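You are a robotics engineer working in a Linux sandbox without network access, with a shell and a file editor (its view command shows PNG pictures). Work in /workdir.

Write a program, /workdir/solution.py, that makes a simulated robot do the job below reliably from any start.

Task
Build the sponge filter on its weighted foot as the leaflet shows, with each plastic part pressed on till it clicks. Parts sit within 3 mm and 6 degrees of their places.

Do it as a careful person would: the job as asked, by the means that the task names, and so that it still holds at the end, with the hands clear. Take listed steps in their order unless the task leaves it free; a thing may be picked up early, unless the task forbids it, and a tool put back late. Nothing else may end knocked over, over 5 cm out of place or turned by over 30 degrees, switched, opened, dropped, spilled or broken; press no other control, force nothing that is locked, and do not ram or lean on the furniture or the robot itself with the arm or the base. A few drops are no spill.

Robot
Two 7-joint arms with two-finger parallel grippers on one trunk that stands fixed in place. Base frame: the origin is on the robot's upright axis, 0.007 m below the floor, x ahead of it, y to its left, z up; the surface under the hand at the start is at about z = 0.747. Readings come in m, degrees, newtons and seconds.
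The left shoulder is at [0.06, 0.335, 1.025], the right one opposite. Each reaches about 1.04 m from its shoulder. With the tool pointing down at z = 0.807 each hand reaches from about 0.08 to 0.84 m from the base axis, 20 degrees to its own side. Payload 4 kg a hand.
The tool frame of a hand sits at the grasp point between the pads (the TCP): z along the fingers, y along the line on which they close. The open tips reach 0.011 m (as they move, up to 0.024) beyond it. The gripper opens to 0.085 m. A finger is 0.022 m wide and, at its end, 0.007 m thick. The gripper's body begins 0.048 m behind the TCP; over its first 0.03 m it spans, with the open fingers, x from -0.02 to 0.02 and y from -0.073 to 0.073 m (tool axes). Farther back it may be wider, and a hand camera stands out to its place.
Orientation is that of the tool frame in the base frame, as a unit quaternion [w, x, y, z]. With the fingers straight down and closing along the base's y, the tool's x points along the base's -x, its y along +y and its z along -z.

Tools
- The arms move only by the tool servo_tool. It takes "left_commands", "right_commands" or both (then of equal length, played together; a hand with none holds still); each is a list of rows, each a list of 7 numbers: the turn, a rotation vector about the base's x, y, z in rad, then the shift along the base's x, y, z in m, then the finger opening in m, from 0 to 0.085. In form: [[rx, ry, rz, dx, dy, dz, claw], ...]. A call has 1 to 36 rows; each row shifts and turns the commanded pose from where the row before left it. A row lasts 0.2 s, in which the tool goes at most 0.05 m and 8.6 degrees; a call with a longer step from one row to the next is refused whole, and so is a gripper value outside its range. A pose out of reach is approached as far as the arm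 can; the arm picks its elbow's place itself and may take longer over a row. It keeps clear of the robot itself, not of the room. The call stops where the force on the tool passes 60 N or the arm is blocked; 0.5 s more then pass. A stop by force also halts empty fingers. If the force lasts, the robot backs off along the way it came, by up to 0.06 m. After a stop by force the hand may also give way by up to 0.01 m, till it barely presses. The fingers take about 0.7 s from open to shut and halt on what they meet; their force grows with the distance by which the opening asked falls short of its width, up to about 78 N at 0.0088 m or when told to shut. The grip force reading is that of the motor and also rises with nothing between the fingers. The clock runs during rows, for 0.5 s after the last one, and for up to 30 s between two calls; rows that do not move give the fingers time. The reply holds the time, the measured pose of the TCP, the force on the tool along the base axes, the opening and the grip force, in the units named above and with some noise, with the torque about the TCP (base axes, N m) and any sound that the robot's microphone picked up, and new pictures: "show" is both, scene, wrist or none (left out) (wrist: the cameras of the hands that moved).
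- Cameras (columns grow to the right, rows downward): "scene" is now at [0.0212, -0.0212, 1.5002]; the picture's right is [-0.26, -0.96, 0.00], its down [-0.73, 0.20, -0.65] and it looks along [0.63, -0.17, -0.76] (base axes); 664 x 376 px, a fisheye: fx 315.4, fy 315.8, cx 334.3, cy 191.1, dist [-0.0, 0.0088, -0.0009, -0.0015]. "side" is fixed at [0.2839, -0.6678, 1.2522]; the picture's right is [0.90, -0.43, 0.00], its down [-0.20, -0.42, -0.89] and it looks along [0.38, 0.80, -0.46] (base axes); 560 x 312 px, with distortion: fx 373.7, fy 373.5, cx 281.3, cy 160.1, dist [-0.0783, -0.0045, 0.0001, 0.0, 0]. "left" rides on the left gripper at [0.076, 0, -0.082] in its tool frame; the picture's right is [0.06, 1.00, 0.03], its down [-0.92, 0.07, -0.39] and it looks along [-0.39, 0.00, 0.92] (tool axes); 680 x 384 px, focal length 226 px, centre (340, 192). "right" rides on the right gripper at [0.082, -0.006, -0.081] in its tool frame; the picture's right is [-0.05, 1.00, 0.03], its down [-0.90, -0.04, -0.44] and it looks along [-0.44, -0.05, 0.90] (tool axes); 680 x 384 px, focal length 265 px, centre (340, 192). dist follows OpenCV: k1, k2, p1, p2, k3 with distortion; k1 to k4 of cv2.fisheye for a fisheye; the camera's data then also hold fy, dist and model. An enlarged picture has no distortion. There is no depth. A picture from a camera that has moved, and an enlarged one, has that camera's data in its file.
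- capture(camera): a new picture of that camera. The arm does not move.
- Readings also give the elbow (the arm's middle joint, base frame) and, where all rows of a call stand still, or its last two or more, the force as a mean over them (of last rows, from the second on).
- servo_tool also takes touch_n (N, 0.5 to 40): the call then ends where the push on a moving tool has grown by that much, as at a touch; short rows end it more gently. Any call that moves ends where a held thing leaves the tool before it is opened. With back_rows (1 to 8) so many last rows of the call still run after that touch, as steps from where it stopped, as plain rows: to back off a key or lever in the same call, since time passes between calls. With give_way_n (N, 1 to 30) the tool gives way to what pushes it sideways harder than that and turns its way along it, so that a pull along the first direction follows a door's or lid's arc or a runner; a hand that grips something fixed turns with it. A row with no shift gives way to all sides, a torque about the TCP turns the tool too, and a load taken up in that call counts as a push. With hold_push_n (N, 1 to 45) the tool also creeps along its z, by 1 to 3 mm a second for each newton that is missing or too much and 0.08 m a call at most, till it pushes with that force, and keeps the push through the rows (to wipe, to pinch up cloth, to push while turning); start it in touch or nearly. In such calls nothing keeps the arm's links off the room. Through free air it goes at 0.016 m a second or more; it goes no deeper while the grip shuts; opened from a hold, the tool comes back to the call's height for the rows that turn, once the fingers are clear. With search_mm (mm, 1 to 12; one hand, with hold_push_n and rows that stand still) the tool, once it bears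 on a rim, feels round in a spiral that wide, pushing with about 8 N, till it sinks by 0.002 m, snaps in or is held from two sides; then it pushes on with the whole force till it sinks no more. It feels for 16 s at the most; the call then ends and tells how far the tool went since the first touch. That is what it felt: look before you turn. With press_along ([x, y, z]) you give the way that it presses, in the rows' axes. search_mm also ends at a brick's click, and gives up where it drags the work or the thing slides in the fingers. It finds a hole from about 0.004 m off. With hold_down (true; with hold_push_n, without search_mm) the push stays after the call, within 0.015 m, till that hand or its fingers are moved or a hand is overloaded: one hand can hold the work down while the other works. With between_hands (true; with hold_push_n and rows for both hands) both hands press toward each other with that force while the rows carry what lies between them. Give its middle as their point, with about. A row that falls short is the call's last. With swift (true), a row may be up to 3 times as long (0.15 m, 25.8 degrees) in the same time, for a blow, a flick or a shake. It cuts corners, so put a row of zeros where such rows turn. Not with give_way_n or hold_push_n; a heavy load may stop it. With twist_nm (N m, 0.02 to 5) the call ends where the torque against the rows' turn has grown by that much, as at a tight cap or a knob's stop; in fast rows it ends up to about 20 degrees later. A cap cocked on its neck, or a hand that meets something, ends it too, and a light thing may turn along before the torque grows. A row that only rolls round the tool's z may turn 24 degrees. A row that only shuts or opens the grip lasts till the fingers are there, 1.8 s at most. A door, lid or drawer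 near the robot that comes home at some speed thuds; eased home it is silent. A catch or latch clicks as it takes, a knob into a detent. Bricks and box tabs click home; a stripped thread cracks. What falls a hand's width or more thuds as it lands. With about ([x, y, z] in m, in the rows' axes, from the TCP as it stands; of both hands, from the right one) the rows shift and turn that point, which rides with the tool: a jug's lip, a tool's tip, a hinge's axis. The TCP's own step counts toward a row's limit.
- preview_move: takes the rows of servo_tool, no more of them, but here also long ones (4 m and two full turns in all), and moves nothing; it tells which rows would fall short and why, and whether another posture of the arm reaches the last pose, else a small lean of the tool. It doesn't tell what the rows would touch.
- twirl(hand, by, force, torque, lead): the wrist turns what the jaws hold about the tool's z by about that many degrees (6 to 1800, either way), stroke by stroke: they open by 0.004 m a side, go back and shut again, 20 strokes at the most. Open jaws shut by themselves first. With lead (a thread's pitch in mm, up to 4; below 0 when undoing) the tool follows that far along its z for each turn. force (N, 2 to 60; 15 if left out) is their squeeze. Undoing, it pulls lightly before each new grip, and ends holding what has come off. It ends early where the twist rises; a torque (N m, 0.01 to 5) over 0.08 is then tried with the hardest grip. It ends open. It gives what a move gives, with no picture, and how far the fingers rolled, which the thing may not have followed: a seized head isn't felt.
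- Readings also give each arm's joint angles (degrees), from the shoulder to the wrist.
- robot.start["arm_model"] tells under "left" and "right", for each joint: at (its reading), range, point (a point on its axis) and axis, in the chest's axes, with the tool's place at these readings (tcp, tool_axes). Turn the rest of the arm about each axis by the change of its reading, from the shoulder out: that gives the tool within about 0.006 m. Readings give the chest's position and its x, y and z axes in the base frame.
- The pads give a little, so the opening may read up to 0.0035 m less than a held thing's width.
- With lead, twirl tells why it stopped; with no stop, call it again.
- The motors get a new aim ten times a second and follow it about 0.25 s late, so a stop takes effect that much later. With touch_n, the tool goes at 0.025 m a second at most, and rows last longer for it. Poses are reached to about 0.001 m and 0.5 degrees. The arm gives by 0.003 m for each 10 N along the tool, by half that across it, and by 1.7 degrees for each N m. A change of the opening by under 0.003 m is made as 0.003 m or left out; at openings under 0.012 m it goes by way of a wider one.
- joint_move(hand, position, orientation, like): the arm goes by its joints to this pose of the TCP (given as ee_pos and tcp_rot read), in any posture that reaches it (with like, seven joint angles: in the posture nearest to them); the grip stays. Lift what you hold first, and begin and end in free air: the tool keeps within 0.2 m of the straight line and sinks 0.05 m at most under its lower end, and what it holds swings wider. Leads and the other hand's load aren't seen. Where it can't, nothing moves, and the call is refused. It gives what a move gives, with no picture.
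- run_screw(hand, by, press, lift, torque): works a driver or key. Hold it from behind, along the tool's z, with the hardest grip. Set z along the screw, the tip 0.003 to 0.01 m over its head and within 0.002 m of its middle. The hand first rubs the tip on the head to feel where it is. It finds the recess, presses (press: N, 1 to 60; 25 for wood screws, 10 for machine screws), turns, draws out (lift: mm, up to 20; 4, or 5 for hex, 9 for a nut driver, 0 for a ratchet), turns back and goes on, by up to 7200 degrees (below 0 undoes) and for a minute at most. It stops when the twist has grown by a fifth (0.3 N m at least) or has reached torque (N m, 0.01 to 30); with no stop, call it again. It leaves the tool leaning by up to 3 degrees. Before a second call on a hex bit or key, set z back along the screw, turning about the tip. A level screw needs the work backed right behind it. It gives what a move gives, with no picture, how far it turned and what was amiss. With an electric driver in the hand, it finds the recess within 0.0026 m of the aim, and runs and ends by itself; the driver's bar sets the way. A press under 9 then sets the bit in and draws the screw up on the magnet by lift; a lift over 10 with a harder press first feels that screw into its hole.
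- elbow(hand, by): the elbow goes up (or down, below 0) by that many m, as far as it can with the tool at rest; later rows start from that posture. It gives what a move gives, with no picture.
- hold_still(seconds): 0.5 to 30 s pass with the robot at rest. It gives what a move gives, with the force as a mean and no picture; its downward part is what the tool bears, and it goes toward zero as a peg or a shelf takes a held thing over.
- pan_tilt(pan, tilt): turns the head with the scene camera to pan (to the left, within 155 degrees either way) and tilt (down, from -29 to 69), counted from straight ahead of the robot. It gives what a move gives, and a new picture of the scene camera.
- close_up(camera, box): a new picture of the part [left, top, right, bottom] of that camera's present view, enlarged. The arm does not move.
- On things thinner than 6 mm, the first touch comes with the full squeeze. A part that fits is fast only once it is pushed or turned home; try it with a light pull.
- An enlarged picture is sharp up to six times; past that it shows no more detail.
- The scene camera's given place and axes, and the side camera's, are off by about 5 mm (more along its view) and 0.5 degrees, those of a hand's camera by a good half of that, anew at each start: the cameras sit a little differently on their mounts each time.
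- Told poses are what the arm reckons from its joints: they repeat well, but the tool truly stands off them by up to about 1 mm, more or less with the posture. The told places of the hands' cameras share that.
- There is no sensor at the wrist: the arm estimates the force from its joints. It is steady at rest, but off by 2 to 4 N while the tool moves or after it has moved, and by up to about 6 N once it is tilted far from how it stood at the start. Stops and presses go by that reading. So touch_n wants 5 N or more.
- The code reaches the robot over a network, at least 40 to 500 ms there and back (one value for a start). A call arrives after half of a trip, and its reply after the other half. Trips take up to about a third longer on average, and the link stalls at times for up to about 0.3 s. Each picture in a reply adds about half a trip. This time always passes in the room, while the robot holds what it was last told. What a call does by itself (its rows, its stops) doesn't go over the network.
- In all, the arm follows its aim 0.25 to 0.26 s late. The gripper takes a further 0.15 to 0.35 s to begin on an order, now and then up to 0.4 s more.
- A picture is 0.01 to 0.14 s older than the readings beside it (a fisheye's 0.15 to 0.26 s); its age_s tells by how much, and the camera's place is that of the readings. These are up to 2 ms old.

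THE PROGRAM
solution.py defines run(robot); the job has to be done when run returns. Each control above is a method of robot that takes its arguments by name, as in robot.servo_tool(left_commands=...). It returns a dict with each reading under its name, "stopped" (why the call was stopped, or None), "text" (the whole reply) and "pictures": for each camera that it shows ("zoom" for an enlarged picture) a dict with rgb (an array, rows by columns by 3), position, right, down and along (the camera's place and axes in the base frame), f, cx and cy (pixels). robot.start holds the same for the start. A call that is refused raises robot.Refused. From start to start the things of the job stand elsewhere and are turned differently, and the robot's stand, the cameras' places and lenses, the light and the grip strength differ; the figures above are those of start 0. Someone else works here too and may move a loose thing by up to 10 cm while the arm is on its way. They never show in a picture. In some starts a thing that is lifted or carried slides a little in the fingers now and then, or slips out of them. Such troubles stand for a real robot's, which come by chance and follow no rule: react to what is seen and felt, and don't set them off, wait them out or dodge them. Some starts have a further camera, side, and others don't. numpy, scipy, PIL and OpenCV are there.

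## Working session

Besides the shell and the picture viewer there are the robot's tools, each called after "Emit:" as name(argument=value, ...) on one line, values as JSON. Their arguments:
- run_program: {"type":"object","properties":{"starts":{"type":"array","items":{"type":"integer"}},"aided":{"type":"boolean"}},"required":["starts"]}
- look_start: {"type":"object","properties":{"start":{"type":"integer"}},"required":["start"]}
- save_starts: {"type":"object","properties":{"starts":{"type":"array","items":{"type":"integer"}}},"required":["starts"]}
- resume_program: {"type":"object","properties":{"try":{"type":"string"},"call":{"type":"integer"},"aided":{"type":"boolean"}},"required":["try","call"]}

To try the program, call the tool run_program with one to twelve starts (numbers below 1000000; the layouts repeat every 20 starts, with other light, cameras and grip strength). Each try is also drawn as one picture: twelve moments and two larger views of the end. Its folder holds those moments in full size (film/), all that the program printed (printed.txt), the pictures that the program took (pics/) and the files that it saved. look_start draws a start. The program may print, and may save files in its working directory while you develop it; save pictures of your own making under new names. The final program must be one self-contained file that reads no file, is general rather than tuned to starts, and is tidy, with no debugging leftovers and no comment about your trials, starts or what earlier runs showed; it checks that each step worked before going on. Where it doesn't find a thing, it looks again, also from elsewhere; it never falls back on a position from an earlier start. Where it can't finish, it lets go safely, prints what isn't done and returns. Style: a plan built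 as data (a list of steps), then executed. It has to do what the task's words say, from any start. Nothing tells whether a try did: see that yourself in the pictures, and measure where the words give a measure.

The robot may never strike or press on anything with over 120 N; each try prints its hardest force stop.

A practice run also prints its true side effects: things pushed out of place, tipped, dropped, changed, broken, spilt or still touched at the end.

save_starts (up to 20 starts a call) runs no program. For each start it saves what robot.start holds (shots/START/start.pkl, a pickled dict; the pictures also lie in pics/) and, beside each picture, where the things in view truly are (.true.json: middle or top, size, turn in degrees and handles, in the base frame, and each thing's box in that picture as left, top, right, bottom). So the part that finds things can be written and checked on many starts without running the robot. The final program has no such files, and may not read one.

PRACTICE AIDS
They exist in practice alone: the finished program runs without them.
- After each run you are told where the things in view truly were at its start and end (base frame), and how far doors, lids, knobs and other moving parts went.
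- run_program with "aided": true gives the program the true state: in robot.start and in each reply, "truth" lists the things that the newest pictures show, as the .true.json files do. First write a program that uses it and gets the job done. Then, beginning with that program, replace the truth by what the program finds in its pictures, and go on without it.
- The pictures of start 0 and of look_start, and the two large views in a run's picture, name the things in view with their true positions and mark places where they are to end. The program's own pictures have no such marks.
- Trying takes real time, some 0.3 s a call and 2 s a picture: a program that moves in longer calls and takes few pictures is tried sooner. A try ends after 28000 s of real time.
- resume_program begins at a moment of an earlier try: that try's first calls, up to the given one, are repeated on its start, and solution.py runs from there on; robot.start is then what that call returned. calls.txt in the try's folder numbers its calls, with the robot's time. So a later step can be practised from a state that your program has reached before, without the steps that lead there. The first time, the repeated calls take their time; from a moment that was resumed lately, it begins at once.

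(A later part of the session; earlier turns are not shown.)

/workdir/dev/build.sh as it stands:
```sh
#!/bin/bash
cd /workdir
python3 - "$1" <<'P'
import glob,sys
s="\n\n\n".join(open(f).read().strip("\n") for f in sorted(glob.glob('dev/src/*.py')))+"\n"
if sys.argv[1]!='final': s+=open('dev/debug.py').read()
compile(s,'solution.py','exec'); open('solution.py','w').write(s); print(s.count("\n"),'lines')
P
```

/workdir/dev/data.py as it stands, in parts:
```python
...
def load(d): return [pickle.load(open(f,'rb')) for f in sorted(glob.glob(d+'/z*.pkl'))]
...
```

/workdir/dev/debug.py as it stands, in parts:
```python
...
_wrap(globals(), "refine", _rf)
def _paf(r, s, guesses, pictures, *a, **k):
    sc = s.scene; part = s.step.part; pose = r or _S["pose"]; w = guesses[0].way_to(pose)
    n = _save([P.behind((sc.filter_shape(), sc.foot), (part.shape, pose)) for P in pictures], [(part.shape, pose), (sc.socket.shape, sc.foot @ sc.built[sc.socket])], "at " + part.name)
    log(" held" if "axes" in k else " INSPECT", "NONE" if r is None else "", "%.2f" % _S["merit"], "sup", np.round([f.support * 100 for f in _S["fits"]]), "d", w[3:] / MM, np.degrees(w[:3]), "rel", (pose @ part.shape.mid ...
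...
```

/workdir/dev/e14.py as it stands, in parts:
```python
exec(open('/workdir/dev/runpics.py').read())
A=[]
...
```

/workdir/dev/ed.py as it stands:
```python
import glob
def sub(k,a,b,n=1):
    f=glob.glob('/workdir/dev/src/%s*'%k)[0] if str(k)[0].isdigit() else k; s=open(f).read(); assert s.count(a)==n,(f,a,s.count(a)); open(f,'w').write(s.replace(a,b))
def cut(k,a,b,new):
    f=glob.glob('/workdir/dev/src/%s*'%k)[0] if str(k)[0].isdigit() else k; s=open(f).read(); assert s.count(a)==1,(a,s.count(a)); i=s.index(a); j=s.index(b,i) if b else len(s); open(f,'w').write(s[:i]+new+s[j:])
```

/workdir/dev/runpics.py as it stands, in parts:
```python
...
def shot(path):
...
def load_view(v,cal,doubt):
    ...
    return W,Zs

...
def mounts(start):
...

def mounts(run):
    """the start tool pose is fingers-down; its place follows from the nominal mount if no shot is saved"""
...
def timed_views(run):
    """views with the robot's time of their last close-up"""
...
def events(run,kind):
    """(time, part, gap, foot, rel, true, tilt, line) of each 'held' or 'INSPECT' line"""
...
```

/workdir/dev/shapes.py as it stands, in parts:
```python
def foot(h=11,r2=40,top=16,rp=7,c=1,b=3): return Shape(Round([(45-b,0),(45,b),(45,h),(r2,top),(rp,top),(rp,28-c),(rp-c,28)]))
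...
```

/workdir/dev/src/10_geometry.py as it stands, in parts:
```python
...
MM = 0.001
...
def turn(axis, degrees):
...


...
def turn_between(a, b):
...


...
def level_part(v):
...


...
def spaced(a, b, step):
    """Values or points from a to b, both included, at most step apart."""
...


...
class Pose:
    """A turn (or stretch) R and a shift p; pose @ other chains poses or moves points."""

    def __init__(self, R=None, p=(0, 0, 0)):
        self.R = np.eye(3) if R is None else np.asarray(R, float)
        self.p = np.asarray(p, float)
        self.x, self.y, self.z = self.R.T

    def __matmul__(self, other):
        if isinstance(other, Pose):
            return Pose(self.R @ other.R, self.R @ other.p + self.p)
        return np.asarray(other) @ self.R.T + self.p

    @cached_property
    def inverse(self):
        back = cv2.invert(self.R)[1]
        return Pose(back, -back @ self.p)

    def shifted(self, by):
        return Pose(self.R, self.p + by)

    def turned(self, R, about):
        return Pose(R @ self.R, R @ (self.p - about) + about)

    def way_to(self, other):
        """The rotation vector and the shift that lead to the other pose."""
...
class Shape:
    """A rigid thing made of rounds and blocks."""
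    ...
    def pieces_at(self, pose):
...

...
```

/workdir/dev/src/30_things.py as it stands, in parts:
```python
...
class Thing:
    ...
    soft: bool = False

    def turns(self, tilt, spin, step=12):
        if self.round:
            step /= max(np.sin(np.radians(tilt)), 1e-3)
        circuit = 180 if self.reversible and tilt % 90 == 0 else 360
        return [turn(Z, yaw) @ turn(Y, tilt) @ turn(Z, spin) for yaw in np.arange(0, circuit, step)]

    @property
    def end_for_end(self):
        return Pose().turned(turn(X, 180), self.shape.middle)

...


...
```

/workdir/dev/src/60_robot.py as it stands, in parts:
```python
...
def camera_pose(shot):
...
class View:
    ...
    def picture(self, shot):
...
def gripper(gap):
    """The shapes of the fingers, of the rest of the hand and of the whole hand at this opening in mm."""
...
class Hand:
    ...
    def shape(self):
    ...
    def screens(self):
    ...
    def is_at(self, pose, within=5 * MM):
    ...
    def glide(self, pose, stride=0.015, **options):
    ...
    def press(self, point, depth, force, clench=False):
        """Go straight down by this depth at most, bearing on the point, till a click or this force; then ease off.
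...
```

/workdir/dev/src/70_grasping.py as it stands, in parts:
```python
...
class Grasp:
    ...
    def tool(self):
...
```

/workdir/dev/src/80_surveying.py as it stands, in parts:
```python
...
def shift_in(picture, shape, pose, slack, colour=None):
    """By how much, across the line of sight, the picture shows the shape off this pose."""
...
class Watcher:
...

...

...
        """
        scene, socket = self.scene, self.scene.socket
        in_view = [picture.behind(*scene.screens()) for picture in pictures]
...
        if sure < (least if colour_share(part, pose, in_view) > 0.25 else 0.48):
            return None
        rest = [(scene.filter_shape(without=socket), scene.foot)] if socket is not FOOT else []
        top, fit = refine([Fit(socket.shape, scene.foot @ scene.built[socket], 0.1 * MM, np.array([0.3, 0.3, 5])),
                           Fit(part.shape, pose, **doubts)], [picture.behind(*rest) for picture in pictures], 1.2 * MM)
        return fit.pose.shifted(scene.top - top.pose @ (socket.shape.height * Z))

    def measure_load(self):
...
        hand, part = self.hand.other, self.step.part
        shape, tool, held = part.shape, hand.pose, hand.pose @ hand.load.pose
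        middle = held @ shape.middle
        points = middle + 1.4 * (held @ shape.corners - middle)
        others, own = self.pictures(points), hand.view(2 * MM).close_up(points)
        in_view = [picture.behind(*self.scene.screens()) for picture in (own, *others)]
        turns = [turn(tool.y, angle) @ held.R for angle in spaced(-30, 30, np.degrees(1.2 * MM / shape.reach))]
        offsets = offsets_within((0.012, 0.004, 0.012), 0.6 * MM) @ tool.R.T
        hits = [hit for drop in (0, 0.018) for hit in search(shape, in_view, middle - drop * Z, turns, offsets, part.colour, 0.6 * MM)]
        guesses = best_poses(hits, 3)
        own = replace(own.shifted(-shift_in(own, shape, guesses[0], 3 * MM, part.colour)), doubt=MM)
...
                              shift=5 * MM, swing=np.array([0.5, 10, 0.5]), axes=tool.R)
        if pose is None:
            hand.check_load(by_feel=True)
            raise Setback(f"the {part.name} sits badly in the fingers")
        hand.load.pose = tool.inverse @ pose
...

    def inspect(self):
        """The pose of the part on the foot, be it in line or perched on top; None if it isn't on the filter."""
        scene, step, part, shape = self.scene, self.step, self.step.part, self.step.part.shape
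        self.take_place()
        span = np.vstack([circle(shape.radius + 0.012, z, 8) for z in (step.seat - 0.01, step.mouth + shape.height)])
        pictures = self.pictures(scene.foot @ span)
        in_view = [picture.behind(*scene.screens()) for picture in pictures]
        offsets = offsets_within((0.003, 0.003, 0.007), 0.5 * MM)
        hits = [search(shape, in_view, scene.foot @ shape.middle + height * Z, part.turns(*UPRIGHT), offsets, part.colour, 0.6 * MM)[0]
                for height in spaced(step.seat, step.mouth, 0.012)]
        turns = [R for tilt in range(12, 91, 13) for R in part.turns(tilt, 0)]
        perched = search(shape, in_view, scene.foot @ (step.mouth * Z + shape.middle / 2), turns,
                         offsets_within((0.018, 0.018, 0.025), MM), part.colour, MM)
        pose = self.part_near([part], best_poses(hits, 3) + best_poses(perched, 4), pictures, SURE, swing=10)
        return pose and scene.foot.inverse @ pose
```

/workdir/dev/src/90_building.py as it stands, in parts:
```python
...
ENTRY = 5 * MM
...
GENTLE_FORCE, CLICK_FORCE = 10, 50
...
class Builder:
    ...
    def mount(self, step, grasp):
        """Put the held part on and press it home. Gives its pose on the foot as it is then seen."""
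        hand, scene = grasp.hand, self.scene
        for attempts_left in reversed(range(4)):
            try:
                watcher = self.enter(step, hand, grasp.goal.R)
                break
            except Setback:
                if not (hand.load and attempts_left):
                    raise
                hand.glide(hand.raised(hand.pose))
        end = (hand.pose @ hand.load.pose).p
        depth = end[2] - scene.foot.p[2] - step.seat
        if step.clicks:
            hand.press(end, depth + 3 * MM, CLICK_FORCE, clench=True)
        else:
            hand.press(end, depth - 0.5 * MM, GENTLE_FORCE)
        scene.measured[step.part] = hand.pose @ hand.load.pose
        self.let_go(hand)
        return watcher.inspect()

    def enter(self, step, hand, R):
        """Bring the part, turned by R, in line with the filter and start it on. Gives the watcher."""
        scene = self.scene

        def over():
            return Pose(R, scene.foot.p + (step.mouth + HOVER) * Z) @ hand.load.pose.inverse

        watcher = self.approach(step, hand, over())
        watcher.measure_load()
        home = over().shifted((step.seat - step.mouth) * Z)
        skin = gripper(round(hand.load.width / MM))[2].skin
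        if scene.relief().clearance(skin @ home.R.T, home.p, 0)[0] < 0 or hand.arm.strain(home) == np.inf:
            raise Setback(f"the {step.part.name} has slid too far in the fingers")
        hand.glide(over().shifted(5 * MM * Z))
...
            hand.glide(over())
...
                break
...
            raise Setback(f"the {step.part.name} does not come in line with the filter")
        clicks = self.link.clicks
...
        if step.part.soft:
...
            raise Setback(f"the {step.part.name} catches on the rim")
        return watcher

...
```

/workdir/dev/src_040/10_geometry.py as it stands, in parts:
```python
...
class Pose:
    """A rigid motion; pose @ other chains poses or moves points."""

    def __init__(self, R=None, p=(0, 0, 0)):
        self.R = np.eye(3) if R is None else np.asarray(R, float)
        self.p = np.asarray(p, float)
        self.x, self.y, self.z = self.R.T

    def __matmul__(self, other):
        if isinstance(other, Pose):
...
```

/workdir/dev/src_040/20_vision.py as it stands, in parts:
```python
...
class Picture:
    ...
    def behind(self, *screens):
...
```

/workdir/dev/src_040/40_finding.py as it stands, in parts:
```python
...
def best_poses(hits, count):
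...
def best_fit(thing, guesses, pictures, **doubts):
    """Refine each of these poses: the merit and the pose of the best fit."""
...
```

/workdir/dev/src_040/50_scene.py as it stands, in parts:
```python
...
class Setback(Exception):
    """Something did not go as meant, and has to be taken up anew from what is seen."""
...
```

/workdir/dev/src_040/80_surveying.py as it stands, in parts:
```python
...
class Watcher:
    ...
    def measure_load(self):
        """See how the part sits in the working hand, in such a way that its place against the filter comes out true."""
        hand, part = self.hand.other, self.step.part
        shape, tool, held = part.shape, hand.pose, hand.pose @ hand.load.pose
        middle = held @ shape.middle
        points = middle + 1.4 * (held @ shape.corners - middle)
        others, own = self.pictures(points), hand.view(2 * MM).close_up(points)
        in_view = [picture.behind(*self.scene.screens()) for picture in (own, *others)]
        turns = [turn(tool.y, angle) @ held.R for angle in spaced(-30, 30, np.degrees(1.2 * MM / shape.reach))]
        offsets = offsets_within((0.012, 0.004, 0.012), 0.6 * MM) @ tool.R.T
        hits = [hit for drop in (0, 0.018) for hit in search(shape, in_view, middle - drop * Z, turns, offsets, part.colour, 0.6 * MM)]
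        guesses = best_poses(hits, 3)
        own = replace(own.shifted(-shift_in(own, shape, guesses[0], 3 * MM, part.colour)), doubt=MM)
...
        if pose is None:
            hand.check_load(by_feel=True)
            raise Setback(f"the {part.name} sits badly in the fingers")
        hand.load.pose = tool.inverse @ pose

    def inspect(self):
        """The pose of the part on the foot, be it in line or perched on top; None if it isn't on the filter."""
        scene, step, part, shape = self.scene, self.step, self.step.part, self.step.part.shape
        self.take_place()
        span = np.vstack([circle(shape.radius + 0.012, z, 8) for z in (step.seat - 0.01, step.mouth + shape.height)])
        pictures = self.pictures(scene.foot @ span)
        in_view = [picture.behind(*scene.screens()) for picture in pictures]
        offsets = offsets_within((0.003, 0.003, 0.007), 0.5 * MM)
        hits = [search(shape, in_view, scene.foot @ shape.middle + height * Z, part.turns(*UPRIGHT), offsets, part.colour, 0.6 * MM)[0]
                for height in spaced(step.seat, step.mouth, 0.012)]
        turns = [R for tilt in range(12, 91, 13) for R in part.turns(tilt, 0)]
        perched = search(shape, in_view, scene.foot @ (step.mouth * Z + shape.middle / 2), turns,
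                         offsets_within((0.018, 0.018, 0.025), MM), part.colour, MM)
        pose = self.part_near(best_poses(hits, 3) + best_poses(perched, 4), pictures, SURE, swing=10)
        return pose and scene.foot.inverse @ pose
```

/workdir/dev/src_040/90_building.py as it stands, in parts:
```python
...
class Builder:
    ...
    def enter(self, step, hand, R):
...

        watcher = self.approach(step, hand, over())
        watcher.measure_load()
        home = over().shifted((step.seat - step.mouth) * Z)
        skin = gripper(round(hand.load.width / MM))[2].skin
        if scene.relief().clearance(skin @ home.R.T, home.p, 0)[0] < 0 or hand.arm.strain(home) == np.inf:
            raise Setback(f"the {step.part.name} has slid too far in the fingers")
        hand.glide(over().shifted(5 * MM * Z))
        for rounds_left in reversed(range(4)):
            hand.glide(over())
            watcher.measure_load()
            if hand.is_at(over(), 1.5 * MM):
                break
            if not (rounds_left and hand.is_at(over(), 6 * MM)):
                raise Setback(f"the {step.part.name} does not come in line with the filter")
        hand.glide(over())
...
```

```bash
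cd /workdir; python3 - <<'E'
import sys; sys.path.insert(0,'/workdir/dev')
from ed import *
sub(10,'''    @property
    def inverse(self):
        return Pose(self.R.T, -self.R.T @ self.p)
''','''    @cached_property
    def inverse(self):
        back = cv2.invert(self.R)[1]
        return Pose(back, -back @ self.p)
''')
sub(10,'"""A rigid motion; pose @ other','"""A turn (or stretch) R and a shift p; pose @ other')
sub(30,'''        return Pose().turned(turn(X, 180), self.shape.middle)
''','''        return Pose().turned(turn(X, 180), self.shape.middle)

    def forms(self, across):
        """The thing as it may look when it is gripped in this direction of its frame: a soft one goes oval."""
        along = np.cross(across, Z)
        strain = (0.3 * np.outer(along, along) - np.outer(across, across)) / (2 * self.shape.radius)
        ovals = [Pose(np.eye(3) + squash * MM * strain) for squash in (1.2, 2.4, 3.6) if self.soft]
        return [self, *(replace(self, shape=Shape(*self.shape.pieces_at(oval))) for oval in ovals)]
''')
cut(80,'    def part_near(','        if sure < (least','''    def part_near(self, forms, guesses, pictures, least, **doubts):
        """The pose of the part, in one of its forms, near one of the guesses; None if its merit is under the least.

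        It is fitted together with the filter's top, so that their places come out true against each other.
        """
        scene, socket = self.scene, self.scene.socket
        in_view = [picture.behind(*scene.screens()) for picture in pictures]
        sure, pose, part = max(((*best_fit(form, guesses, in_view, **doubts), form) for form in forms), key=first)
''')
sub(80,'"""See how the part sits in the working hand, in such a way that its place against the filter comes out true."""','"""See how the part sits in the working hand. Tells where its lower end is, from the mouth of the step."""')
sub(80,'pose = self.part_near(guesses, [own, *others], 0.3, shift=5 * MM, swing=np.array([0.5, 10, 0.5]), axes=tool.R)',
 'pose = self.part_near(part.forms(hand.load.pose.inverse.y), guesses, [own, *others], 0.3,\n                              shift=5 * MM, swing=np.array([0.5, 10, 0.5]), axes=tool.R)')
sub(80,'''        hand.load.pose = tool.inverse @ pose
''','''        hand.load.pose = tool.inverse @ pose
        return pose.p - self.scene.foot.p - self.step.mouth * Z
''')
sub(80,'self.part_near(best_poses(hits, 3)','self.part_near([part], best_poses(hits, 3)')
cut(90,'        for rounds_left in reversed(range(4)):','        return watcher\n','''        for within in spaced(0.7 * MM, 1.6 * MM, 0.2 * MM):
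            hand.glide(over())
            end = watcher.measure_load()
            in_line = np.linalg.norm(level_part(end)) < within and hand.is_at(over(), 2.5 * MM)
            if in_line or not hand.is_at(over(), 6 * MM):
                break
        if not in_line:
            raise Setback(f"the {step.part.name} does not come in line with the filter")
        clicks = self.link.clicks
        height = end[2] - hand.press(hand.pose @ hand.load.pose.p, end[2] + ENTRY, GENTLE_FORCE)
        if step.part.soft:
            height = watcher.measure_load()[2]
        if (height > -ENTRY / 2 and self.link.clicks == clicks) or turn_between(hand.pose, over()) > 6:
            raise Setback(f"the {step.part.name} catches on the rim")
''')
E
sed -n '/def enter/,/return watcher$/p' dev/src/90_building.py; dev/L 040_start53 ' jm | pr | follow True| map | pegs | measured |calib|again 0.[6-9]' | grep -B4 -A3 "SETBACK" | cut -c1-170
```

```text
    def enter(self, step, hand, R):
        """Bring the part, turned by R, in line with the filter and start it on. Gives the watcher."""
        scene = self.scene

        def over():
            return Pose(R, scene.foot.p + (step.mouth + HOVER) * Z) @ hand.load.pose.inverse

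        watcher = self.approach(step, hand, over())
        watcher.measure_load()
        home = over().shifted((step.seat - step.mouth) * Z)
        skin = gripper(round(hand.load.width / MM))[2].skin
        if scene.relief().clearance(skin @ home.R.T, home.p, 0)[0] < 0 or hand.arm.strain(home) == np.inf:
            raise Setback(f"the {step.part.name} has slid too far in the fingers")
        hand.glide(over().shifted(5 * MM * Z))
        for within in spaced(0.7 * MM, 1.6 * MM, 0.2 * MM):
            hand.glide(over())
            end = watcher.measure_load()
            in_line = np.linalg.norm(level_part(end)) < within and hand.is_at(over(), 2.5 * MM)
            if in_line or not hand.is_at(over(), 6 * MM):
                break
        if not in_line:
            raise Setback(f"the {step.part.name} does not come in line with the filter")
        clicks = self.link.clicks
        height = end[2] - hand.press(hand.pose @ hand.load.pose.p, end[2] + ENTRY, GENTLE_FORCE)
        if step.part.soft:
            height = watcher.measure_load()[2]
        if (height > -ENTRY / 2 and self.link.clicks == clicks) or turn_between(hand.pose, over()) > 6:
            raise Setback(f"the {step.part.name} catches on the rim")
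        return watcher
1030.2 GRASP lift tube right cost 1.6 w 20/34 in tool [-46. -0. 14.9] pick tilt 2 roll 0 place tilt 90 hd 50 0.6s 63
1060.6 check gap 19.1 of 20.0 asked 13.0 F 25
1066.3 ! joint_move stopped (right hand): the held thing left the tool; the comm heard None
1066.3 check gap 12.8 of 20.0 asked 13.0 F 0
1066.3 SETBACK the lift tube is not in the fingers
1087.0 INSPECT NONE 0.26 sup [33.] d [1.1 -30.9 20.1] [-59.8 23.1 127.6] rel [-18. -18.1 135.9] TRUE[-1. -195. 9.] 180  gap 12.3 -73/21 -33/31 d066
1129.0 GRASP lift tube left cost 0.3 w 20/34 in tool [-36.7 -0. 22.7] pick tilt 75 roll -0 place tilt 75 hd -50 1.3s 70
1162.3 check gap 19.6 of 20.0 asked 13.0 F 24
--
1854.2 GRASP none air inlet 0.1s 108
1854.2 GRASP air inlet right cost 9.3 w 26/40 in tool [-8.7 13. 17.6] pick tilt 60 roll -0 place tilt 60 hd 42 0.3s 109
1875.5 check gap 26.0 of 26.0 asked 19.0 F 29
1919.8 GRASP air inlet right cost 5.0 w 16/30 in tool [-13. -0. 18.] pick tilt 0 roll 0 place tilt 90 hd 50 0.4s 115
1941.3 SETBACK the air inlet is no longer where it was
1941.3 again 0.01 [2.3 9.6 -2.8] err[-68.9 -42.9 -2.6] tilt 90.3/90 d116
1976.3 GRASP air inlet left cost 4.9 w 16/30 in tool [-13. -0. 18.] pick tilt 1 roll 0 place tilt 90 hd -50 0.4s 120
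2001.2 check gap 15.6 of 16.0 asked 9.0 F 24
```

```bash
cd /workdir; sed -i 's/def _paf(r, s, guesses, pictures/def _paf(r, s, forms, guesses, pictures/' dev/debug.py; cat > dev/e8.py <<'E'
exec(open('/workdir/dev/runpics.py').read())
for run in ['runs/040_start39','runs/040_start22']:
    mounts(run); V,ts,cal=timed_views(run)
    for t,part,gap,foot,rel,true,tilt,l in events(run,'held'):
        if not part.soft or rel[2]>.14: continue
        k=np.searchsorted(ts,t+.01)+1; c=V[k]; tool=camera_pose(shot(c[2]))@MOUNT[c[1]].inverse; scr=(gripper(round(gap))[2],tool)
        Ps=[replace(p,screens=(scr,)) for p in (load_view(c,cal,.001)[1][0],load_view(V[k-1],cal,.0007)[1][1])]
        g=Pose(p=foot+rel); Ps=[p.shifted(-shift_in(p,part.shape,g,5*MM,part.colour)) for p in Ps]; t=time.time()
        fs=[best_fit(f,[g],Ps,shift=5*MM,swing=np.array([.5,10,.5]),axes=tool.R) for f in part.forms(tool.y)]
        print(run[-2:],part.name[:6],gap,['%.2f %.1f'%(m,(p.p-g.p)@tool.y/MM) for m,p in fs],'%.1f'%((true-rel)@tool.y/MM),'%.1fs'%(time.time()-t))
E
OMP_NUM_THREADS=1 python3 dev/e8.py; dev/build.sh
```

```text
39 coarse 54.0 ['0.55 0.0', '0.68 -0.1', '0.81 -0.0', '0.58 0.1'] -1.5 0.2s
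39 coarse 54.0 ['0.47 0.1', '0.61 -0.1', '0.80 -0.3', '0.55 -0.0'] -0.7 0.2s
39 coarse 54.0 ['0.61 -0.0', '0.68 0.0', '0.78 0.1', '0.54 0.3'] 0.1 0.2s
39 coarse 54.0 ['0.47 -0.2', '0.59 -0.6', '0.79 -0.8', '0.52 -0.6'] -1.5 0.2s
39 coarse 54.0 ['0.50 -0.2', '0.61 -0.4', '0.79 -0.4', '0.61 -0.2'] 0.0 0.2s
39 coarse 54.0 ['0.60 0.3', '0.70 0.1', '0.78 -0.1', '0.54 0.0'] -0.6 0.2s
39 coarse 54.0 ['0.48 0.0', '0.61 -0.0', '0.79 0.1', '0.60 0.0'] -0.1 0.3s
39 fine s 54.4 ['0.55 -0.1', '0.72 0.3', '0.75 0.4', '0.58 0.5'] -0.1 0.3s
39 fine s 54.4 ['0.63 0.2', '0.78 0.3', '0.78 0.1', '0.59 0.3'] -0.0 0.2s
39 sponge 26.5 ['0.72 -0.1', '0.63 0.1', '0.52 0.4', '0.48 0.4'] 0.1 0.4s
39 sponge 26.5 ['0.73 0.2', '0.63 0.3', '0.52 0.3', '0.47 -0.0'] 0.4 0.4s
22 coarse 54.9 ['0.79 0.4', '0.73 0.3', '0.56 0.3', '0.46 0.1'] 0.1 0.2s
22 coarse 54.9 ['0.81 0.5', '0.68 0.5', '0.55 0.4', '0.48 0.1'] 0.9 0.2s
22 fine s 54.1 ['0.78 0.4', '0.78 0.5', '0.60 0.5', '0.50 0.1'] -0.8 0.2s
22 fine s 54.1 ['0.72 0.9', '0.81 0.8', '0.61 0.6', '0.50 0.3'] -0.5 0.2s
22 fine s 54.1 ['0.75 0.8', '0.79 1.0', '0.57 1.0', '0.50 0.8'] -0.5 0.2s
22 fine s 54.1 ['0.20 -0.0', '0.21 -0.1', '0.22 -0.1', '0.22 0.1'] -1.2 0.2s
22 sponge 26.8 ['0.73 0.3', '0.64 0.1', '0.54 -0.0', '0.47 -0.1'] -0.3 0.4s
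22 sponge 26.8 ['0.71 0.0', '0.64 0.1', '0.55 0.1', '0.50 0.1'] -0.0 0.4s
2240 lines
```

Emit:
run_program(starts=[55,56,57,58,59,60,61,62,63,64,65,66], aided=true)

```text
start 55: the program ran to its end; ended at 1325 s after 805 calls; force stops 0; side effects: none; picture: runs/043_start55/film.png
truly, at the start (base frame, m): weighted filter foot middle [0.697, -0.024, 0.746], turned -4.0 degrees; ceramic ring middle [0.616, 0.198, 0.751], turned -153.0 degrees; coarse sponge middle [0.768, 0.216, 0.759], turned 166.0 degrees; fine sponge middle [0.686, 0.282, 0.755], turned -114.0 degrees; air stone middle [0.708, -0.335, 0.756], turned 39.0 degrees; slotted core middle [0.728, -0.275, 0.791], turned -132.0 degrees; sponge cap middle [0.582, -0.179, 0.762], turned -114.0 degrees; lift tube middle [0.649, -0.171, 0.751], turned 91.0 degrees; outlet spout middle [0.558, -0.309, 0.753], turned 109.0 degrees; air inlet middle [0.614, -0.213, 0.749], turned 47.0 degrees; sponge board middle [0.717, 0.201, 0.737], turned -103.0 degrees; tube board middle [0.664, -0.251, 0.741], turned -99.0 degrees
truly, at the end (base frame, m): weighted filter foot middle [0.696, -0.024, 0.746], turned -4.0 degrees; ceramic ring middle [0.695, -0.024, 0.758], turned -159.0 degrees; coarse sponge middle [0.695, -0.024, 0.786], turned 179.0 degrees; fine sponge middle [0.695, -0.023, 0.818], turned -139.0 degrees; air stone middle [0.696, -0.023, 0.845], turned 36.0 degrees; slotted core middle [0.696, -0.024, 0.798], turned -105.0 degrees; sponge cap middle [0.696, -0.024, 0.854], turned -114.0 degrees; lift tube middle [0.696, -0.024, 0.893], turned 81.0 degrees; outlet spout middle [0.692, -0.017, 0.932], turned 119.0 degrees; air inlet middle [0.696, -0.024, 0.957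], turned -142.0 degrees
The slotted core is home.
The ceramic ring is home.
The coarse sponge is home.
The fine sponge is home.
The air stone is home.
The sponge cap is home.
The lift tube is home.
The outlet spout is home.
The air inlet is home.
The sponge filter is built.

start 56: the program ran to its end; ended at 1009 s after 543 calls; force stops 0; side effects: none; picture: runs/043_start56/film.png
truly, at the start (base frame, m): weighted filter foot middle [0.624, 0.177, 0.744], turned -45.0 degrees; ceramic ring middle [0.59, 0.319, 0.749], turned 142.0 degrees; coarse sponge middle [0.735, 0.276, 0.753], turned 96.0 degrees; fine sponge middle [0.673, 0.451, 0.753], turned 143.0 degrees; air stone middle [0.743, 0.035, 0.754], turned 152.0 degrees; slotted core middle [0.805, -0.035, 0.789], turned -154.0 degrees; sponge cap middle [0.657, -0.003, 0.76], turned -167.0 degrees; lift tube middle [0.676, -0.088, 0.749], turned 65.0 degrees; outlet spout middle [0.615, -0.165, 0.742], turned 99.0 degrees; air inlet middle [0.67, -0.168, 0.747], turned 30.0 degrees; sponge board middle [0.633, 0.369, 0.735], turned -80.0 degrees; tube board middle [0.716, -0.052, 0.739], turned -61.0 degrees
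truly, at the end (base frame, m): weighted filter foot middle [0.624, 0.177, 0.744], turned -44.0 degrees; ceramic ring middle [0.623, 0.177, 0.756], turned 144.0 degrees; coarse sponge middle [0.624, 0.177, 0.784], turned 125.0 degrees; fine sponge middle [0.623, 0.177, 0.816], turned 93.0 degrees; air stone middle [0.623, 0.177, 0.843], turned 177.0 degrees; slotted core middle [0.624, 0.177, 0.796], turned -126.0 degrees; sponge cap middle [0.659, -0.003, 0.76], turned -166.0 degrees; lift tube middle [0.678, -0.086, 0.749], turned 57.0 degrees; outlet spout middle [0.615, -0.165, 0.742], turned 99.0 degrees; air inlet middle [0.669, -0.167, 0.747], turned 118.0 degrees; tube board middle [0.716, -0.052, 0.739], turned -61.0 degrees; sponge board middle [0.633, 0.369, 0.735], turned -80.0 degrees; sponge filter leaflet middle [0.918, 0.228, 0.863], turned -81.0 degrees
The slotted core is home.
The ceramic ring is home.
The coarse sponge is home.
The fine sponge is home.
The air stone is home.
CRASH

start 57: the program ran to its end; ended at 1530 s after 922 calls; force stops 0; side effects: none; picture: runs/043_start57/film.png
truly, at the start (base frame, m): weighted filter foot middle [0.617, 0.01, 0.752], turned 172.0 degrees; ceramic ring middle [0.527, 0.202, 0.757], turned 150.0 degrees; coarse sponge middle [0.709, 0.29, 0.765], turned -134.0 degrees; fine sponge middle [0.554, 0.323, 0.761], turned 19.0 degrees; air stone middle [0.581, -0.158, 0.762], turned 41.0 degrees; slotted core middle [0.638, -0.215, 0.797], turned -136.0 degrees; sponge cap middle [0.654, -0.091, 0.768], turned -103.0 degrees; lift tube middle [0.754, -0.238, 0.748], turned -179.0 degrees; outlet spout middle [0.544, -0.266, 0.752], turned 72.0 degrees; air inlet middle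 [0.521, -0.189, 0.755], turned 116.0 degrees; tube board middle [0.595, -0.169, 0.746], turned -89.0 degrees; teal t-shirt middle [0.68, -0.459, 0.773], its own corners (two of the hem, then the upper outer ends) [[0.704, -0.519, 0.739], [0.657, -0.468, 0.739], [0.692, -0.353, 0.739], [0.719, -0.435, 0.739]], the middle of its top edge [0.702, -0.443, 0.815], 17% lying open; sponge board middle [0.613, 0.27, 0.742], turned -96.0 degrees
truly, at the end (base frame, m): weighted filter foot middle [0.617, 0.009, 0.752], turned 171.0 degrees; ceramic ring middle [0.617, 0.008, 0.764], turned 144.0 degrees; coarse sponge middle [0.617, 0.009, 0.792], turned -141.0 degrees; fine sponge middle [0.616, 0.009, 0.824], turned 25.0 degrees; air stone middle [0.616, 0.008, 0.851], turned 45.0 degrees; slotted core middle [0.617, 0.009, 0.804], turned -138.0 degrees; sponge cap middle [0.617, 0.009, 0.86], turned -64.0 degrees; lift tube middle [0.617, 0.009, 0.899], turned -104.0 degrees; outlet spout middle [0.622, 0.004, 0.937], turned -39.0 degrees; air inlet middle [0.617, 0.009, 0.962], turned -143.0 degrees; teal t-shirt middle [0.68, -0.459, 0.773], its own corners (two of the hem, then the upper outer ends) [[0.704, -0.519, 0.739], [0.657, -0.468, 0.739], [0.692, -0.353, 0.739], [0.719, -0.435, 0.739]], the middle of its top edge [0.702, -0.443, 0.815], 17% lying open; sponge board middle [0.613, 0.27, 0.742], turned -96.0 degrees
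The slotted core is home.
The ceramic ring is home.
The coarse sponge is home.
The fine sponge is home.
The air stone is home.
The sponge cap is home.
The lift tube is home.
Setback: the outlet spout is not in the fingers.
The outlet spout is home.
The air inlet is home.
The sponge filter is built.

start 58: the program ran to its end; ended at 2042 s after 1187 calls; force stops 0; side effects: none; picture: runs/043_start58/film.png
truly, at the start (base frame, m): weighted filter foot middle [0.741, -0.113, 0.759], turned -100.0 degrees; ceramic ring middle [0.688, 0.025, 0.764], turned 6.0 degrees; coarse sponge middle [0.712, 0.134, 0.772], turned 104.0 degrees; fine sponge middle [0.82, 0.146, 0.768], turned -148.0 degrees; air stone middle [0.724, -0.259, 0.769], turned 28.0 degrees; slotted core middle [0.765, -0.402, 0.804], turned -3.0 degrees; sponge cap middle [0.7, -0.365, 0.775], turned -179.0 degrees; lift tube middle [0.758, -0.282, 0.764], turned -88.0 degrees; outlet spout middle [0.687, -0.429, 0.759], turned -24.0 degrees; air inlet middle [0.63, -0.354, 0.762], turned 57.0 degrees; tube board middle [0.718, -0.333, 0.754], turned -100.0 degrees; sponge board middle [0.751, 0.105, 0.75], turned -81.0 degrees; teal t-shirt middle [0.775, -0.624, 0.78], its own corners (two of the hem, then the upper outer ends) [[0.792, -0.687, 0.747], [0.751, -0.631, 0.747], [0.798, -0.52, 0.747], [0.816, -0.604, 0.746]], the middle of its top edge [0.798, -0.611, 0.822], 17% lying open
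truly, at the end (base frame, m): weighted filter foot middle [0.741, -0.113, 0.759], turned -100.0 degrees; ceramic ring middle [0.742, -0.114, 0.771], turned 20.0 degrees; coarse sponge middle [0.741, -0.114, 0.799], turned 90.0 degrees; fine sponge middle [0.742, -0.113, 0.831], turned -158.0 degrees; air stone middle [0.742, -0.114, 0.858], turned 24.0 degrees; slotted core middle [0.741, -0.113, 0.811], turned 51.0 degrees; sponge cap middle [0.741, -0.113, 0.867], turned 179.0 degrees; lift tube middle [0.741, -0.113, 0.907], turned 98.0 degrees; outlet spout middle [0.745, -0.107, 0.945], turned 60.0 degrees; air inlet middle [0.741, -0.113, 0.97], turned -115.0 degrees
The slotted core is home.
The ceramic ring is home.
The coarse sponge is home.
The fine sponge is home.
The air stone is home.
The sponge cap is home.
Setback: the lift tube is no longer where it was.
Setback: the lift tube is no longer where it was.
Setback: the lift tube is no longer where it was.
Setback: the lift tube is no longer where it was.
Setback: the lift tube is no longer where it was.
Setback: the lift tube is no longer where it was.
Setback: the lift tube is no longer where it was.
The lift tube is home.
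The outlet spout does not click; the part under it is turned over.
The lift tube is home.
The outlet spout is home.
The air inlet is home.
The sponge filter is built.

start 59: the program ran to its end; ended at 2126 s after 1101 calls; force stops 0; side effects: none; picture: runs/043_start59/film.png
truly, at the start (base frame, m): weighted filter foot middle [0.65, 0.032, 0.756], turned -156.0 degrees; ceramic ring middle [0.561, 0.336, 0.761], turned -13.0 degrees; coarse sponge middle [0.643, 0.213, 0.769], turned 17.0 degrees; fine sponge middle [0.547, 0.236, 0.765], turned -115.0 degrees; air stone middle [0.535, -0.193, 0.757], turned -69.0 degrees; slotted core middle [0.718, -0.141, 0.801], turned 116.0 degrees; sponge cap middle [0.597, -0.062, 0.772], turned 165.0 degrees; lift tube middle [0.722, -0.104, 0.762], turned 102.0 degrees; outlet spout middle [0.619, -0.232, 0.754], turned -163.0 degrees; air inlet middle [0.658, -0.174, 0.759], turned -15.0 degrees; tube board middle [0.639, -0.125, 0.751], turned -71.0 degrees; sponge board middle [0.649, 0.265, 0.747], turned -101.0 degrees; teal t-shirt middle [0.713, -0.423, 0.777], its own corners (two of the hem, then the upper outer ends) [[0.736, -0.484, 0.744], [0.691, -0.432, 0.744], [0.729, -0.318, 0.744], [0.754, -0.4, 0.743]], the middle of its top edge [0.736, -0.408, 0.819], 17% lying open
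truly, at the end (base frame, m): weighted filter foot middle [0.651, 0.032, 0.756], turned -157.0 degrees; ceramic ring middle [0.651, 0.032, 0.768], turned 28.0 degrees; coarse sponge middle [0.651, 0.032, 0.796], turned 79.0 degrees; fine sponge middle [0.651, 0.032, 0.828], turned -138.0 degrees; air stone middle [0.652, 0.033, 0.856], turned 60.0 degrees; slotted core middle [0.651, 0.032, 0.809], turned 145.0 degrees; sponge cap middle [0.651, 0.032, 0.865], turned 159.0 degrees; lift tube middle [0.651, 0.032, 0.904], turned 19.0 degrees; outlet spout middle [0.647, 0.026, 0.942], turned -130.0 degrees; air inlet middle [0.651, 0.032, 0.967], turned -129.0 degrees; teal t-shirt middle [0.713, -0.423, 0.777], its own corners (two of the hem, then the upper outer ends) [[0.736, -0.484, 0.744], [0.691, -0.432, 0.744], [0.729, -0.318, 0.744], [0.754, -0.4, 0.743]], the middle of its top edge [0.736, -0.408, 0.819], 17% lying open
The slotted core is home.
The ceramic ring is home.
The coarse sponge is home.
The fine sponge is home.
The air stone is home.
The sponge cap is home.
The lift tube is home.
The outlet spout does not click; the part under it is turned over.
The lift tube is home.
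The outlet spout is home.
The air inlet is home.
The sponge filter is built.

start 60: the program ran to its end; ended at 1432 s after 860 calls; force stops 0; side effects: none; picture: runs/043_start60/film.png
truly, at the start (base frame, m): weighted filter foot middle [0.699, 0.025, 0.761], turned 95.0 degrees; ceramic ring middle [0.561, 0.247, 0.766], turned -110.0 degrees; coarse sponge middle [0.662, 0.219, 0.774], turned -134.0 degrees; fine sponge middle [0.729, 0.312, 0.77], turned -41.0 degrees; air stone middle [0.606, -0.201, 0.771], turned 71.0 degrees; slotted core middle [0.719, -0.184, 0.806], turned -46.0 degrees; sponge cap middle [0.671, -0.136, 0.777], turned -17.0 degrees; lift tube middle [0.764, -0.148, 0.766], turned -14.0 degrees; outlet spout middle [0.632, -0.267, 0.761], turned -14.0 degrees; air inlet middle [0.644, -0.061, 0.755], turned 68.0 degrees; tube board middle [0.669, -0.159, 0.756], turned -80.0 degrees; teal t-shirt middle [0.767, -0.436, 0.782], its own corners (two of the hem, then the upper outer ends) [[0.795, -0.495, 0.749], [0.745, -0.446, 0.748], [0.774, -0.33, 0.749], [0.806, -0.41, 0.748]], the middle of its top edge [0.788, -0.419, 0.824], 17% lying open; sponge board middle [0.662, 0.268, 0.752], turned -83.0 degrees
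truly, at the end (base frame, m): weighted filter foot middle [0.698, 0.026, 0.761], turned 95.0 degrees; ceramic ring middle [0.698, 0.026, 0.773], turned -125.0 degrees; coarse sponge middle [0.698, 0.025, 0.801], turned -137.0 degrees; fine sponge middle [0.698, 0.026, 0.833], turned -56.0 degrees; air stone middle [0.7, 0.025, 0.86], turned 51.0 degrees; slotted core middle [0.698, 0.026, 0.813], turned -25.0 degrees; sponge cap middle [0.698, 0.026, 0.869], turned -1.0 degrees; lift tube middle [0.698, 0.026, 0.908], turned -106.0 degrees; outlet spout middle [0.695, 0.032, 0.947], turned 120.0 degrees; air inlet middle [0.698, 0.026, 0.972], turned -143.0 degrees
The slotted core is home.
The ceramic ring is home.
The coarse sponge is home.
The fine sponge is home.
The air stone is home.
The sponge cap is home.
The lift tube is home.
The outlet spout is home.
The air inlet is home.
The sponge filter is built.

start 61: the program ran to its end; ended at 1811 s after 1099 calls; force stops 0; side effects: none; picture: runs/043_start61/film.png
truly, at the start (base frame, m): weighted filter foot middle [0.638, 0.108, 0.746], turned 178.0 degrees; ceramic ring middle [0.517, 0.356, 0.751], turned -98.0 degrees; coarse sponge middle [0.648, 0.21, 0.756], turned 79.0 degrees; fine sponge middle [0.693, 0.372, 0.755], turned 58.0 degrees; air stone middle [0.603, -0.132, 0.756], turned -100.0 degrees; slotted core middle [0.682, -0.173, 0.791], turned -91.0 degrees; sponge cap middle [0.526, -0.071, 0.762], turned 108.0 degrees; lift tube middle [0.591, -0.204, 0.75], turned 22.0 degrees; outlet spout middle [0.641, -0.199, 0.753], turned -15.0 degrees; air inlet middle [0.72, -0.051, 0.749], turned 46.0 degrees; sponge board middle [0.592, 0.314, 0.736], turned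 -99.0 degrees; tube board middle [0.629, -0.126, 0.74], turned -88.0 degrees
truly, at the end (base frame, m): weighted filter foot middle [0.639, 0.11, 0.746], turned 177.0 degrees; ceramic ring middle [0.638, 0.11, 0.758], turned -112.0 degrees; coarse sponge middle [0.639, 0.11, 0.786], turned 122.0 degrees; fine sponge middle [0.638, 0.11, 0.818], turned 18.0 degrees; air stone middle [0.64, 0.109, 0.845], turned -88.0 degrees; slotted core middle [0.639, 0.11, 0.798], turned -102.0 degrees; sponge cap middle [0.639, 0.11, 0.854], turned 116.0 degrees; lift tube middle [0.639, 0.11, 0.893], turned 7.0 degrees; outlet spout middle [0.643, 0.116, 0.931], turned 51.0 degrees; air inlet middle [0.639, 0.11, 0.956], turned 114.0 degrees; sponge board middle [0.592, 0.314, 0.736], turned -99.0 degrees; teal t-shirt middle [0.709, -0.414, 0.767], its own corners (two of the hem, then the upper outer ends) [[0.734, -0.474, 0.733], [0.686, -0.423, 0.733], [0.719, -0.308, 0.733], [0.748, -0.389, 0.733]], the middle of its top edge [0.73, -0.398, 0.808], 17% lying open
The slotted core is home.
The ceramic ring is home.
The coarse sponge is home.
The fine sponge is home.
The air stone is home.
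The sponge cap is home.
The lift tube is home.
The outlet spout does not click; the part under it is turned over.
The lift tube is home.
The outlet spout is home.
The air inlet is home.
The sponge filter is built.

start 62: the program ran to its end; ended at 1561 s after 874 calls; force stops 0; side effects: none; picture: runs/043_start62/film.png
truly, at the start (base frame, m): weighted filter foot middle [0.682, 0.106, 0.748], turned -105.0 degrees; ceramic ring middle [0.718, 0.389, 0.753], turned -169.0 degrees; coarse sponge middle [0.587, 0.288, 0.761], turned -103.0 degrees; fine sponge middle [0.735, 0.295, 0.757], turned 86.0 degrees; air stone middle [0.574, -0.112, 0.758], turned -45.0 degrees; slotted core middle [0.729, -0.07, 0.793], turned 116.0 degrees; sponge cap middle [0.673, -0.118, 0.764], turned -39.0 degrees; lift tube middle [0.77, 0.011, 0.752], turned -89.0 degrees; outlet spout middle [0.601, 0.021, 0.755], turned -90.0 degrees; air inlet middle [0.6, -0.069, 0.751], turned -157.0 degrees; sponge board middle [0.638, 0.361, 0.738], turned -96.0 degrees; tube board middle [0.672, -0.047, 0.742], turned -93.0 degrees
truly, at the end (base frame, m): weighted filter foot middle [0.682, 0.106, 0.748], turned -105.0 degrees; ceramic ring middle [0.682, 0.107, 0.76], turned 158.0 degrees; coarse sponge middle [0.681, 0.107, 0.788], turned -115.0 degrees; fine sponge middle [0.682, 0.106, 0.82], turned 101.0 degrees; air stone middle [0.682, 0.105, 0.847], turned -42.0 degrees; slotted core middle [0.682, 0.106, 0.8], turned 134.0 degrees; sponge cap middle [0.682, 0.106, 0.856], turned -29.0 degrees; lift tube middle [0.682, 0.106, 0.895], turned 116.0 degrees; outlet spout middle [0.689, 0.109, 0.933], turned 20.0 degrees; air inlet middle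 [0.682, 0.106, 0.958], turned -140.0 degrees; sponge board middle [0.638, 0.361, 0.738], turned -96.0 degrees
The slotted core is home.
The ceramic ring is home.
The coarse sponge is home.
The fine sponge is home.
The air stone is home.
The sponge cap is home.
The lift tube is home.
The outlet spout is home.
The air inlet is home.
The sponge filter is built.

start 63: the program ran to its end; ended at 1746 s after 1080 calls; force stops 0; side effects: none; picture: runs/043_start63/film.png
truly, at the start (base frame, m): weighted filter foot middle [0.64, 0.048, 0.755], turned -63.0 degrees; ceramic ring middle [0.602, 0.332, 0.76], turned 56.0 degrees; coarse sponge middle [0.798, 0.229, 0.768], turned -42.0 degrees; fine sponge middle [0.668, 0.274, 0.764], turned 89.0 degrees; air stone middle [0.621, -0.06, 0.765], turned -26.0 degrees; slotted core middle [0.715, -0.168, 0.8], turned -81.0 degrees; sponge cap middle [0.674, -0.086, 0.771], turned -67.0 degrees; lift tube middle [0.585, -0.234, 0.751], turned -90.0 degrees; outlet spout middle [0.592, -0.111, 0.762], turned 139.0 degrees; air inlet middle [0.776, -0.088, 0.749], turned -115.0 degrees; tube board middle [0.638, -0.133, 0.75], turned -97.0 degrees; sponge board middle [0.696, 0.277, 0.746], turned -85.0 degrees; teal t-shirt middle [0.729, -0.433, 0.776], its own corners (two of the hem, then the upper outer ends) [[0.75, -0.494, 0.743], [0.706, -0.441, 0.743], [0.745, -0.328, 0.743], [0.769, -0.411, 0.742]], the middle of its top edge [0.751, -0.418, 0.818], 17% lying open
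truly, at the end (base frame, m): weighted filter foot middle [0.711, 0.096, 0.755], turned -65.0 degrees; ceramic ring middle [0.711, 0.096, 0.767], turned 89.0 degrees; coarse sponge middle [0.712, 0.095, 0.795], turned -31.0 degrees; fine sponge middle [0.711, 0.095, 0.827], turned 103.0 degrees; air stone middle [0.712, 0.095, 0.854], turned -32.0 degrees; slotted core middle [0.711, 0.096, 0.807], turned -62.0 degrees; sponge cap middle [0.711, 0.096, 0.863], turned -52.0 degrees; lift tube middle [0.711, 0.096, 0.903], turned 50.0 degrees; outlet spout middle [0.713, 0.103, 0.941], turned 79.0 degrees; air inlet middle [0.711, 0.096, 0.966], turned -140.0 degrees
The slotted core is home.
The ceramic ring is home.
The coarse sponge is home.
The fine sponge is home.
The air stone is home.
The sponge cap is home.
The lift tube is home.
The outlet spout does not click; the part under it is turned over.
The lift tube is home.
The outlet spout is home.
The air inlet is home.
The sponge filter is built.

start 64: the program ran to its end; ended at 888 s after 553 calls; force stops 0; side effects: none; picture: runs/043_start64/film.png
truly, at the start (base frame, m): weighted filter foot middle [0.735, -0.23, 0.756], turned -132.0 degrees; ceramic ring middle [0.725, -0.108, 0.757], turned -152.0 degrees; coarse sponge middle [0.878, 0.041, 0.769], turned 111.0 degrees; fine sponge middle [0.679, 0.05, 0.763], turned -145.0 degrees; air stone middle [0.557, -0.513, 0.766], turned 72.0 degrees; slotted core middle [0.71, -0.509, 0.801], turned 107.0 degrees; sponge cap middle [0.709, -0.422, 0.772], turned 98.0 degrees; lift tube middle [0.611, -0.416, 0.761], turned -53.0 degrees; outlet spout middle [0.665, -0.537, 0.763], turned -176.0 degrees; air inlet middle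 [0.636, -0.348, 0.75], turned -11.0 degrees; teal t-shirt middle [0.673, -0.742, 0.777], its own corners (two of the hem, then the upper outer ends) [[0.682, -0.806, 0.743], [0.649, -0.745, 0.743], [0.711, -0.642, 0.743], [0.717, -0.728, 0.743]], the middle of its top edge [0.698, -0.732, 0.818], 17% lying open; tube board middle [0.672, -0.466, 0.75], turned -103.0 degrees
truly, at the end (base frame, m): weighted filter foot middle [0.735, -0.23, 0.756], turned -132.0 degrees; ceramic ring middle [0.736, -0.23, 0.768], turned -130.0 degrees; coarse sponge middle [0.735, -0.23, 0.796], turned 86.0 degrees; fine sponge middle [0.735, -0.231, 0.828], turned 175.0 degrees; air stone middle [0.736, -0.23, 0.855], turned 87.0 degrees; slotted core middle [0.735, -0.23, 0.808], turned 168.0 degrees; sponge cap middle [0.714, -0.418, 0.772], turned 106.0 degrees; lift tube middle [0.613, -0.417, 0.76], turned -30.0 degrees; outlet spout middle [0.665, -0.537, 0.763], turned -176.0 degrees; air inlet middle [0.636, -0.348, 0.75], turned -11.0 degrees; sponge board middle [0.788, -0.014, 0.746], turned -93.0 degrees; sponge filter leaflet middle [0.976, -0.314, 0.874], turned -106.0 degrees; tube board middle [0.672, -0.466, 0.75], turned -103.0 degrees
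The slotted core is home.
The ceramic ring is home.
The coarse sponge is home.
The fine sponge is home.
The air stone is home.
CRASH

start 65: the program ran to its end; ended at 1798 s after 1060 calls; force stops 0; side effects: none; picture: runs/043_start65/film.png
truly, at the start (base frame, m): weighted filter foot middle [0.676, -0.086, 0.747], turned 21.0 degrees; ceramic ring middle [0.628, 0.18, 0.752], turned 38.0 degrees; coarse sponge middle [0.857, 0.219, 0.76], turned -74.0 degrees; fine sponge middle [0.724, 0.161, 0.756], turned 2.0 degrees; air stone middle [0.736, -0.353, 0.748], turned -155.0 degrees; slotted core middle [0.744, -0.265, 0.792], turned 29.0 degrees; sponge cap middle [0.606, -0.311, 0.763], turned 54.0 degrees; lift tube middle [0.753, -0.179, 0.752], turned -174.0 degrees; outlet spout middle [0.676, -0.265, 0.754], turned 121.0 degrees; air inlet middle [0.577, -0.151, 0.741], turned -109.0 degrees; teal t-shirt middle [0.687, -0.538, 0.768], its own corners (two of the hem, then the upper outer ends) [[0.7, -0.602, 0.734], [0.663, -0.543, 0.734], [0.719, -0.437, 0.734], [0.731, -0.522, 0.734]], the middle of its top edge [0.712, -0.527, 0.809], 17% lying open; tube board middle [0.659, -0.247, 0.741], turned -85.0 degrees; sponge board middle [0.75, 0.194, 0.737], turned -116.0 degrees
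truly, at the end (base frame, m): weighted filter foot middle [0.675, -0.088, 0.747], turned 17.0 degrees; ceramic ring middle [0.675, -0.087, 0.759], turned 30.0 degrees; coarse sponge middle [0.675, -0.087, 0.787], turned -147.0 degrees; fine sponge middle [0.675, -0.088, 0.819], turned -73.0 degrees; air stone middle [0.675, -0.088, 0.846], turned -151.0 degrees; slotted core middle [0.675, -0.088, 0.799], turned 69.0 degrees; sponge cap middle [0.675, -0.088, 0.855], turned 55.0 degrees; lift tube middle [0.675, -0.088, 0.894], turned -119.0 degrees; outlet spout middle [0.67, -0.082, 0.932], turned 129.0 degrees; air inlet middle [0.675, -0.088, 0.957], turned 130.0 degrees; teal t-shirt middle [0.687, -0.538, 0.768], its own corners (two of the hem, then the upper outer ends) [[0.7, -0.602, 0.734], [0.663, -0.543, 0.734], [0.719, -0.437, 0.734], [0.731, -0.522, 0.734]], the middle of its top edge [0.712, -0.527, 0.809], 17% lying open
The slotted core is home.
The ceramic ring is home.
The coarse sponge is home.
The fine sponge is home.
The air stone is home.
The sponge cap is home.
The lift tube is home.
The outlet spout does not click; the part under it is turned over.
The lift tube is home.
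The outlet spout is home.
The air inlet is home.
The sponge filter is built.

start 66: the program ran to its end; ended at 1703 s after 1063 calls; force stops 0; side effects: none; picture: runs/043_start66/film.png
truly, at the start (base frame, m): weighted filter foot middle [0.724, -0.208, 0.758], turned -114.0 degrees; ceramic ring middle [0.748, 0.05, 0.763], turned 49.0 degrees; coarse sponge middle [0.818, -0.08, 0.771], turned -135.0 degrees; fine sponge middle [0.661, -0.043, 0.767], turned 58.0 degrees; air stone middle [0.556, -0.462, 0.768], turned 84.0 degrees; slotted core middle [0.672, -0.489, 0.803], turned -78.0 degrees; sponge cap middle [0.588, -0.385, 0.774], turned 100.0 degrees; lift tube middle [0.738, -0.351, 0.755], turned -145.0 degrees; outlet spout middle [0.703, -0.558, 0.756], turned -133.0 degrees; air inlet middle [0.615, -0.469, 0.761], turned -155.0 degrees; tube board middle [0.604, -0.429, 0.753], turned -117.0 degrees; teal t-shirt middle [0.668, -0.729, 0.779], its own corners (two of the hem, then the upper outer ends) [[0.68, -0.792, 0.746], [0.644, -0.733, 0.746], [0.701, -0.627, 0.746], [0.711, -0.713, 0.745]], the middle of its top edge [0.692, -0.718, 0.821], 17% lying open
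truly, at the end (base frame, m): weighted filter foot middle [0.726, -0.21, 0.758], turned -113.0 degrees; ceramic ring middle [0.726, -0.209, 0.77], turned 30.0 degrees; coarse sponge middle [0.727, -0.209, 0.798], turned -152.0 degrees; fine sponge middle [0.726, -0.21, 0.83], turned 50.0 degrees; air stone middle [0.727, -0.21, 0.858], turned 57.0 degrees; slotted core middle [0.726, -0.21, 0.811], turned -48.0 degrees; sponge cap middle [0.726, -0.21, 0.867], turned 118.0 degrees; lift tube middle [0.726, -0.21, 0.906], turned 21.0 degrees; outlet spout middle [0.729, -0.203, 0.944], turned 70.0 degrees; air inlet middle [0.726, -0.21, 0.969], turned -116.0 degrees; tube board middle [0.605, -0.429, 0.753], turned -117.0 degrees
The slotted core is home.
The ceramic ring is home.
The coarse sponge is home.
The fine sponge is home.
The air stone is home.
The sponge cap is home.
The lift tube is home.
The outlet spout does not click; the part under it is turned over.
The lift tube is home.
The outlet spout is home.
The air inlet is home.
The sponge filter is built.
```

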